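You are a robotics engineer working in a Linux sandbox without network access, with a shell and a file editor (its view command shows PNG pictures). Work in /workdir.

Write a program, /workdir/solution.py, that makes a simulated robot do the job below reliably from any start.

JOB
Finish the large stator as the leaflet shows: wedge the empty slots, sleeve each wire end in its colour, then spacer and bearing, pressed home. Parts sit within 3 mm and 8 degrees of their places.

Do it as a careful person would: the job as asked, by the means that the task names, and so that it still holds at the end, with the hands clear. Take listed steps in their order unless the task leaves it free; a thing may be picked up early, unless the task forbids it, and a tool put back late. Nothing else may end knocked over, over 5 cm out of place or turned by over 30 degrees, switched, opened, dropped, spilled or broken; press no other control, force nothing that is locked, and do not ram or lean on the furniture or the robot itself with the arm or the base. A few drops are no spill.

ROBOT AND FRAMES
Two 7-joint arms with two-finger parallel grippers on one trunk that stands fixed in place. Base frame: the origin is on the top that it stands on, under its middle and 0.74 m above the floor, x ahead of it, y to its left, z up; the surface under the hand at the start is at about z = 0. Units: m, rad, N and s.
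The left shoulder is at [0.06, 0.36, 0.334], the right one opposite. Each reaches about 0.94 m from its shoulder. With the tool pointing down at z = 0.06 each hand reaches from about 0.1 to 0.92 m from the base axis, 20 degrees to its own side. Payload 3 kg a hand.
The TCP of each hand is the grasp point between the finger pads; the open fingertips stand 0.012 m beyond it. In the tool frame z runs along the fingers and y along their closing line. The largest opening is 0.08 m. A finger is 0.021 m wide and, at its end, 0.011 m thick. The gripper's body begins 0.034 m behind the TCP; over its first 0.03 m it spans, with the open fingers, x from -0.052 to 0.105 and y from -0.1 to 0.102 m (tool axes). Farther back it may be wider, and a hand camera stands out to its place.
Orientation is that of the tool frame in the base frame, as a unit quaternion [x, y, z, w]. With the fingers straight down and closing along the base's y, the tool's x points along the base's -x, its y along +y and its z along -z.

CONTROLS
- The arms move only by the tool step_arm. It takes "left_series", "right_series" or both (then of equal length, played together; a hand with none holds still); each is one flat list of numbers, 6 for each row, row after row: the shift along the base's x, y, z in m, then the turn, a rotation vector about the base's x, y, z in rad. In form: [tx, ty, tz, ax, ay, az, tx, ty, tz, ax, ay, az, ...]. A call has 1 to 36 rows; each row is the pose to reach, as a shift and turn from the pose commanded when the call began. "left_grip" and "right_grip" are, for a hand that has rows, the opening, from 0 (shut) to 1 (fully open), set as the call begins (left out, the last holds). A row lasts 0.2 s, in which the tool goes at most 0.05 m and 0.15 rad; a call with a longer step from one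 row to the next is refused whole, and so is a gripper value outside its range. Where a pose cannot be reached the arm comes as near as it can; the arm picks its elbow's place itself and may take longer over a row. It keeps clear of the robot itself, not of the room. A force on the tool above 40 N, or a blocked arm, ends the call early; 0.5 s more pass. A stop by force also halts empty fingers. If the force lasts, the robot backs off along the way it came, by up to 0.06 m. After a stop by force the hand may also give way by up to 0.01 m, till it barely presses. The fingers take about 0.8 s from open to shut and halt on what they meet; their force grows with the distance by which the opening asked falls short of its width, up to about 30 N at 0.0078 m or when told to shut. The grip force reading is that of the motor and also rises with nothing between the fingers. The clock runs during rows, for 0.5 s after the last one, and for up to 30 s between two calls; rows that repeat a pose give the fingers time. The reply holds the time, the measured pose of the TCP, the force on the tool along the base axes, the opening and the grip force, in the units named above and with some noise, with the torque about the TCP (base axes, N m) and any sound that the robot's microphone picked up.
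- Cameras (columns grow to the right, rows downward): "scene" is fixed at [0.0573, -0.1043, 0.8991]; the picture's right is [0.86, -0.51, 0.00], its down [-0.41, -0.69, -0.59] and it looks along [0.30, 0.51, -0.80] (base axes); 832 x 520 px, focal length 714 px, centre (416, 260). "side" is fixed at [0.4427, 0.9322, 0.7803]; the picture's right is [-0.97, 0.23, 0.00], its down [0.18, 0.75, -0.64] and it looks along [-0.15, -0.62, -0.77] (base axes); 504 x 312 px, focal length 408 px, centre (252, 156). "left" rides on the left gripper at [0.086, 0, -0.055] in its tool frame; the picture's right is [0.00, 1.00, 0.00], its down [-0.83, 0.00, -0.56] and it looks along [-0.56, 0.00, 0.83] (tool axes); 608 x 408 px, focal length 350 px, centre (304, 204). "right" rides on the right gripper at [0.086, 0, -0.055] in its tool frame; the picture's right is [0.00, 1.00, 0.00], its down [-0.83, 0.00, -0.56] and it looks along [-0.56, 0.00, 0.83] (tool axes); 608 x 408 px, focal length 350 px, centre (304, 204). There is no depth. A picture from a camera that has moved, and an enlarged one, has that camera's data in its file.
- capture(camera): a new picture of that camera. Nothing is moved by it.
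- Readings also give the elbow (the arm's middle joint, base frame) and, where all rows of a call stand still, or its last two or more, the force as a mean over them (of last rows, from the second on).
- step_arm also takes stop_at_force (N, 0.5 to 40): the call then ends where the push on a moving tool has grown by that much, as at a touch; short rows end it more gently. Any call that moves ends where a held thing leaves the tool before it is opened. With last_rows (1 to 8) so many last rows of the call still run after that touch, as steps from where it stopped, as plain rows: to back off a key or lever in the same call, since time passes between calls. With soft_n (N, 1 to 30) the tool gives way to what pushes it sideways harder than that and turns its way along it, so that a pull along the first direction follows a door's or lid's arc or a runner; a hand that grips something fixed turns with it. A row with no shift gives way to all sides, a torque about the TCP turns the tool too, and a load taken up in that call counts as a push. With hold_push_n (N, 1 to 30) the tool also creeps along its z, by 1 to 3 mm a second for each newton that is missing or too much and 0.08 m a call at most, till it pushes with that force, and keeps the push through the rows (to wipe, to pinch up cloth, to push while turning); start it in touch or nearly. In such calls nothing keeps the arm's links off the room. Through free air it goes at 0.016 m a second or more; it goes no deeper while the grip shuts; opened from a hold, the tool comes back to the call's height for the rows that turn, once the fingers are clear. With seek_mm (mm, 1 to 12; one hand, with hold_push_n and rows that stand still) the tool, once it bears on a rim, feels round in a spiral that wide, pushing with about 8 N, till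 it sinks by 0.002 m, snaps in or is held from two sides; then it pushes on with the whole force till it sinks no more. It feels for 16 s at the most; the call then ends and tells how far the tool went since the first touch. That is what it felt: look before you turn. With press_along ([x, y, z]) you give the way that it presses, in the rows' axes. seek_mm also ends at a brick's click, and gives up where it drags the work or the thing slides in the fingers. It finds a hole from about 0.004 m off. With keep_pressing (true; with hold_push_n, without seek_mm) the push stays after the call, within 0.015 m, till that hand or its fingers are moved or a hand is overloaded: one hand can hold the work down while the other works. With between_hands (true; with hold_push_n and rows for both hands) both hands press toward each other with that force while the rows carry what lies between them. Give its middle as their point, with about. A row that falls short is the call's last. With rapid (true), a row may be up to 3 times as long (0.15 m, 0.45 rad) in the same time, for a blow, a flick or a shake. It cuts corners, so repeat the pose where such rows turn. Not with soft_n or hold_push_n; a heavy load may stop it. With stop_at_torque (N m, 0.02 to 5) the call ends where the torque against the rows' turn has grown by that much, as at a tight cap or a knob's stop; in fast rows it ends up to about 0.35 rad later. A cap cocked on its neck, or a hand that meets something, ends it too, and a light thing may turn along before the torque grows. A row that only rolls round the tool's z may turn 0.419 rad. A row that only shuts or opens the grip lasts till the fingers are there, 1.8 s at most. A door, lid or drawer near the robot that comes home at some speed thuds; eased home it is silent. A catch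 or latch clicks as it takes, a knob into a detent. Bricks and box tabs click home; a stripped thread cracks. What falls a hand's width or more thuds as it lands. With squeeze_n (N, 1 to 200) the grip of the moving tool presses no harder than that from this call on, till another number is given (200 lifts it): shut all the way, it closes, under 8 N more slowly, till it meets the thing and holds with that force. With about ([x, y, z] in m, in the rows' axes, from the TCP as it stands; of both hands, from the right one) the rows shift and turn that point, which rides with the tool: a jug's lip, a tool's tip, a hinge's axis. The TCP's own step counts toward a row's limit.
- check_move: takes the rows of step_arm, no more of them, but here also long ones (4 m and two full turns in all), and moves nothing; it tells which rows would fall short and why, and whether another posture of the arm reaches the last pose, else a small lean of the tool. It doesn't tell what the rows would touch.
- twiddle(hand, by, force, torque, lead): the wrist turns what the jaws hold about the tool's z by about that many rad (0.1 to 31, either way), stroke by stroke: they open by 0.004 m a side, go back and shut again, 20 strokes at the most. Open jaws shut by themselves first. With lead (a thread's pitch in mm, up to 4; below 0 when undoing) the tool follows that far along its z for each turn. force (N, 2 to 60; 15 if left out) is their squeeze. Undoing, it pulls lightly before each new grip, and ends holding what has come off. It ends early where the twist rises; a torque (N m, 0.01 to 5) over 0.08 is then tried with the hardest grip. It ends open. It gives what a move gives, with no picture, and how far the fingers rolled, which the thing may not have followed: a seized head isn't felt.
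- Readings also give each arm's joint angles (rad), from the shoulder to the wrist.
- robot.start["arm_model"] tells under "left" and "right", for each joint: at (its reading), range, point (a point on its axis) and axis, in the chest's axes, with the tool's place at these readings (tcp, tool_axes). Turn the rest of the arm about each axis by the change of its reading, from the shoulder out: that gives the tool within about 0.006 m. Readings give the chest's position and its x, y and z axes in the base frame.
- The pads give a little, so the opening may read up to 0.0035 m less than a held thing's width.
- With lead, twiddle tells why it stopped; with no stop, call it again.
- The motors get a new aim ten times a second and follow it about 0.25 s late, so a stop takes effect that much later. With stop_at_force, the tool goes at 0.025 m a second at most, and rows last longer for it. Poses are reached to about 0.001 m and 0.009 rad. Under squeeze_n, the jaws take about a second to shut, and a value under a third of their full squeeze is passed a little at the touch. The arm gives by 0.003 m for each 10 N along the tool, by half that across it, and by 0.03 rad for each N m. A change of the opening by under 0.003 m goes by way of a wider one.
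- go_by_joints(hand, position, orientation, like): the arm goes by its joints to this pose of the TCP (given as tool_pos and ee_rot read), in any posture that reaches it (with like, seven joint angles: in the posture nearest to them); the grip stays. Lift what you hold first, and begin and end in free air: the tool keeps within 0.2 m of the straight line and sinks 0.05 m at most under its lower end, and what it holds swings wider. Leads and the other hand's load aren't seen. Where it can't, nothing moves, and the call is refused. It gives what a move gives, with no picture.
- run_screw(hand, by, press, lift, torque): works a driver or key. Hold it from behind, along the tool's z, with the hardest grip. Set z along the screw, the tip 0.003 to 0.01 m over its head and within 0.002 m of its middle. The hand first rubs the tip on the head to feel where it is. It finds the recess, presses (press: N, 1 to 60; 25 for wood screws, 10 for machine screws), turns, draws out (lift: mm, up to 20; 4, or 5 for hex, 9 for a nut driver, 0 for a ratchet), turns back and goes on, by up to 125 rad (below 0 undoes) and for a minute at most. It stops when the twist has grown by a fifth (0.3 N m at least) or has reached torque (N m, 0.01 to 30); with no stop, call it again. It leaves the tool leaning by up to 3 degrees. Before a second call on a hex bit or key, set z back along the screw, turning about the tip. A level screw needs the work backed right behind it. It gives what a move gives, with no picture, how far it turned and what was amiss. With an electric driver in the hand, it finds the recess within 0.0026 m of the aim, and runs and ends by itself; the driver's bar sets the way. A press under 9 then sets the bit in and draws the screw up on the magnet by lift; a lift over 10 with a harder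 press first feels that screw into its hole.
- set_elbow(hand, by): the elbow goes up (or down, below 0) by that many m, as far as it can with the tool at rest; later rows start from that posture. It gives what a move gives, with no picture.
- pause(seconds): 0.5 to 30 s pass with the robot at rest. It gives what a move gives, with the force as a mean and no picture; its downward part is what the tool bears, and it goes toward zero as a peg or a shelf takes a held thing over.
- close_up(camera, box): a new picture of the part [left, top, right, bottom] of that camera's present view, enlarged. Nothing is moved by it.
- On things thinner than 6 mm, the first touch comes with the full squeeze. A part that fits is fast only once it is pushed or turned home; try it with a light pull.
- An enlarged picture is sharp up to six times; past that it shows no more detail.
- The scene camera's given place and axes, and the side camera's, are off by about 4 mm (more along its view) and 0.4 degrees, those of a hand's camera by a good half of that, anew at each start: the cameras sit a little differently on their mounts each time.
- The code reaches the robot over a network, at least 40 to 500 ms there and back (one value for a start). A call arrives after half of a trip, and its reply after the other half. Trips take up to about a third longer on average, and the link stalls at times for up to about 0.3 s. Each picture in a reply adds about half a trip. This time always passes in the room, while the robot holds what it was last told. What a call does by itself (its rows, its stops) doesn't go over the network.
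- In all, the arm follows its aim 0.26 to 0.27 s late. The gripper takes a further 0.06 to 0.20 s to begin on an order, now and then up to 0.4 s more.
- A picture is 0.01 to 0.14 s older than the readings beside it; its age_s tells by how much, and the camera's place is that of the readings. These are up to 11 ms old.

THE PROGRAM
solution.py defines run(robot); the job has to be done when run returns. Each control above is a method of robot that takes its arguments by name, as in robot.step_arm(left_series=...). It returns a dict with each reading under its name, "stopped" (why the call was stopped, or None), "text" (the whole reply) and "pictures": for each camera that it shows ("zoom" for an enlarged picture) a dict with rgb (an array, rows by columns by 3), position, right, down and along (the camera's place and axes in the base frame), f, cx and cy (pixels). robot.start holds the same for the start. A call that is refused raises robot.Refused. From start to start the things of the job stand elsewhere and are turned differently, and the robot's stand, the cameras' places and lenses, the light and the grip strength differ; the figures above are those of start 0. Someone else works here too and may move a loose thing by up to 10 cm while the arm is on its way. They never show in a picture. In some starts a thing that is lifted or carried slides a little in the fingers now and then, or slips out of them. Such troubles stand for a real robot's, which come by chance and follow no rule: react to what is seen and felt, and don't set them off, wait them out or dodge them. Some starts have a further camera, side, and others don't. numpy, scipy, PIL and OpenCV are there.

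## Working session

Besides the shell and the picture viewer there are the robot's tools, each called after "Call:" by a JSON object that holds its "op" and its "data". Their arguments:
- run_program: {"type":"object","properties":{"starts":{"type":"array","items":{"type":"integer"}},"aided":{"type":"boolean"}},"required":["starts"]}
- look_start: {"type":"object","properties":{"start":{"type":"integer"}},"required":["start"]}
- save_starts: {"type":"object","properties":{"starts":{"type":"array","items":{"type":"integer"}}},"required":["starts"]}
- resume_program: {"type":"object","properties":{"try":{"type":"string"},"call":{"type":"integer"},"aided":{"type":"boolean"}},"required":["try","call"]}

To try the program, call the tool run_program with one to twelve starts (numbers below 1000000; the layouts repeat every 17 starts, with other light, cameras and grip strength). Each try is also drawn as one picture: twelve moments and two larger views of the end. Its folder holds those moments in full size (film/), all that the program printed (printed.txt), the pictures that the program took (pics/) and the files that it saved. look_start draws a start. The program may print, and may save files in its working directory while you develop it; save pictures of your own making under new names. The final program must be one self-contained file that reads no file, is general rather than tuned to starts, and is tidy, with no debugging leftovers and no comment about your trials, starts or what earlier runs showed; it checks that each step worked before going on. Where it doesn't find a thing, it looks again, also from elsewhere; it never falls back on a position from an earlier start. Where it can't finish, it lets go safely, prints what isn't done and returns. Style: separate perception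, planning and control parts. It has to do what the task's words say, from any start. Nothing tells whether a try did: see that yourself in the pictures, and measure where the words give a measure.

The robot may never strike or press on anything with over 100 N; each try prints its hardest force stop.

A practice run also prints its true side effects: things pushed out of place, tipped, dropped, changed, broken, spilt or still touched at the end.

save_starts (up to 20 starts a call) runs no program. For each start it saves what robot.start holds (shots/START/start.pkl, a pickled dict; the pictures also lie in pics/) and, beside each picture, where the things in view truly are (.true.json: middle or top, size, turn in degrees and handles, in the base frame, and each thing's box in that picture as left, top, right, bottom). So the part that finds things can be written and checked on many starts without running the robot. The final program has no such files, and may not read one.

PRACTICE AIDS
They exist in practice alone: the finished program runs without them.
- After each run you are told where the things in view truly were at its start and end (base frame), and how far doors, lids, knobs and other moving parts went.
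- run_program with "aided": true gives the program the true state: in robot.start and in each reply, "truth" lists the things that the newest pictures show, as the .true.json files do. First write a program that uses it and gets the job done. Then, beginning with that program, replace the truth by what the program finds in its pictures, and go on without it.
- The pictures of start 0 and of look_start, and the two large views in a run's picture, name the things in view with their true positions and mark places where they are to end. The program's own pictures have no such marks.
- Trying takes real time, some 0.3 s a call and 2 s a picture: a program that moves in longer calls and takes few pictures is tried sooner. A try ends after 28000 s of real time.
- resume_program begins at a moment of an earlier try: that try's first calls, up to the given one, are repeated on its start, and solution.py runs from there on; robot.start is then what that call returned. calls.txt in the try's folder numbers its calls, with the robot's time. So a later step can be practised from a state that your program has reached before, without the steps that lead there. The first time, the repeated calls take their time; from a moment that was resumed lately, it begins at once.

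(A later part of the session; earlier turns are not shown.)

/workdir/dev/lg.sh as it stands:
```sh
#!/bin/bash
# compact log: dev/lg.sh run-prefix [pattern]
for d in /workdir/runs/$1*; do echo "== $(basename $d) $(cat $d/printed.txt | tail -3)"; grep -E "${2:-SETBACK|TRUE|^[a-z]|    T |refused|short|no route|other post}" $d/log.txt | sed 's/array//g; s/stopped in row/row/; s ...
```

Call:
{"op": "run_program", "data": {"starts": [23], "aided": true}}

```text
start 23: the program ran to its end; ended at 2003 s after 1065 calls; force stops 0; side effects: none; picture: runs/027_start23/film.png
truly, at the start (base frame, m): red sleeve middle [0.277, -0.061, 0.03], turned -100.0 degrees; yellow sleeve middle [0.263, -0.139, 0.03], turned -100.0 degrees; blue sleeve middle [0.284, -0.021, 0.03], turned -100.0 degrees; black sleeve middle [0.27, -0.1, 0.03], turned -100.0 degrees; slot wedge middle [0.346, 0.384, 0.02], turned -110.0 degrees; slot wedge middle [0.332, 0.346, 0.02], turned -110.0 degrees; slot wedge middle [0.318, 0.308, 0.02], turned -110.0 degrees; slot wedge middle [0.304, 0.271, 0.02], turned -110.0 degrees; brass spacer middle [0.415, 0.2, 0.006], turned -56.0 degrees; shielded bearing middle [0.396, -0.054, 0.005], turned -134.0 degrees; stator leaflet middle [0.564, 0.139, 0.133], turned -88.0 degrees; wedge rack middle [0.325, 0.327, 0.008], turned -110.0 degrees; large stator middle [0.31, 0.12, 0.061], turned -90.0 degrees; folded blue shorts middle [0.28, 0.633, 0.024], turned -89.0 degrees; folded grey shorts middle [0.274, 0.624, 0.008], turned -91.0 degrees; sleeve rack middle [0.274, -0.08, 0.014], turned -100.0 degrees
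truly, at the end (base frame, m): red sleeve middle [0.285, 0.146, 0.094], turned -56.0 degrees; yellow sleeve middle [0.284, 0.095, 0.094], turned -105.0 degrees; blue sleeve middle [0.335, 0.094, 0.094], turned -86.0 degrees; black sleeve middle [0.313, 0.16, 0.077], turned 52.0 degrees; slot wedge middle [0.366, 0.119, 0.059], turned 179.0 degrees; slot wedge middle [0.255, 0.121, 0.059], turned 179.0 degrees; slot wedge middle [0.311, 0.175, 0.059], turned -91.0 degrees; slot wedge middle [0.31, 0.064, 0.059], turned -91.0 degrees; brass spacer middle [0.311, 0.119, 0.083], turned -97.0 degrees; shielded bearing middle [0.311, 0.12, 0.094], turned -125.0 degrees
black sleeve: the part is not seen in its seat
black sleeve: the part is not where it was seen
black sleeve: no part for it is found
black sleeve: no part for it is found
black sleeve: no part for it is found
black sleeve: no part for it is found
black sleeve: no part for it is found
red sleeve: no part for it is found
Not done: black sleeve
```

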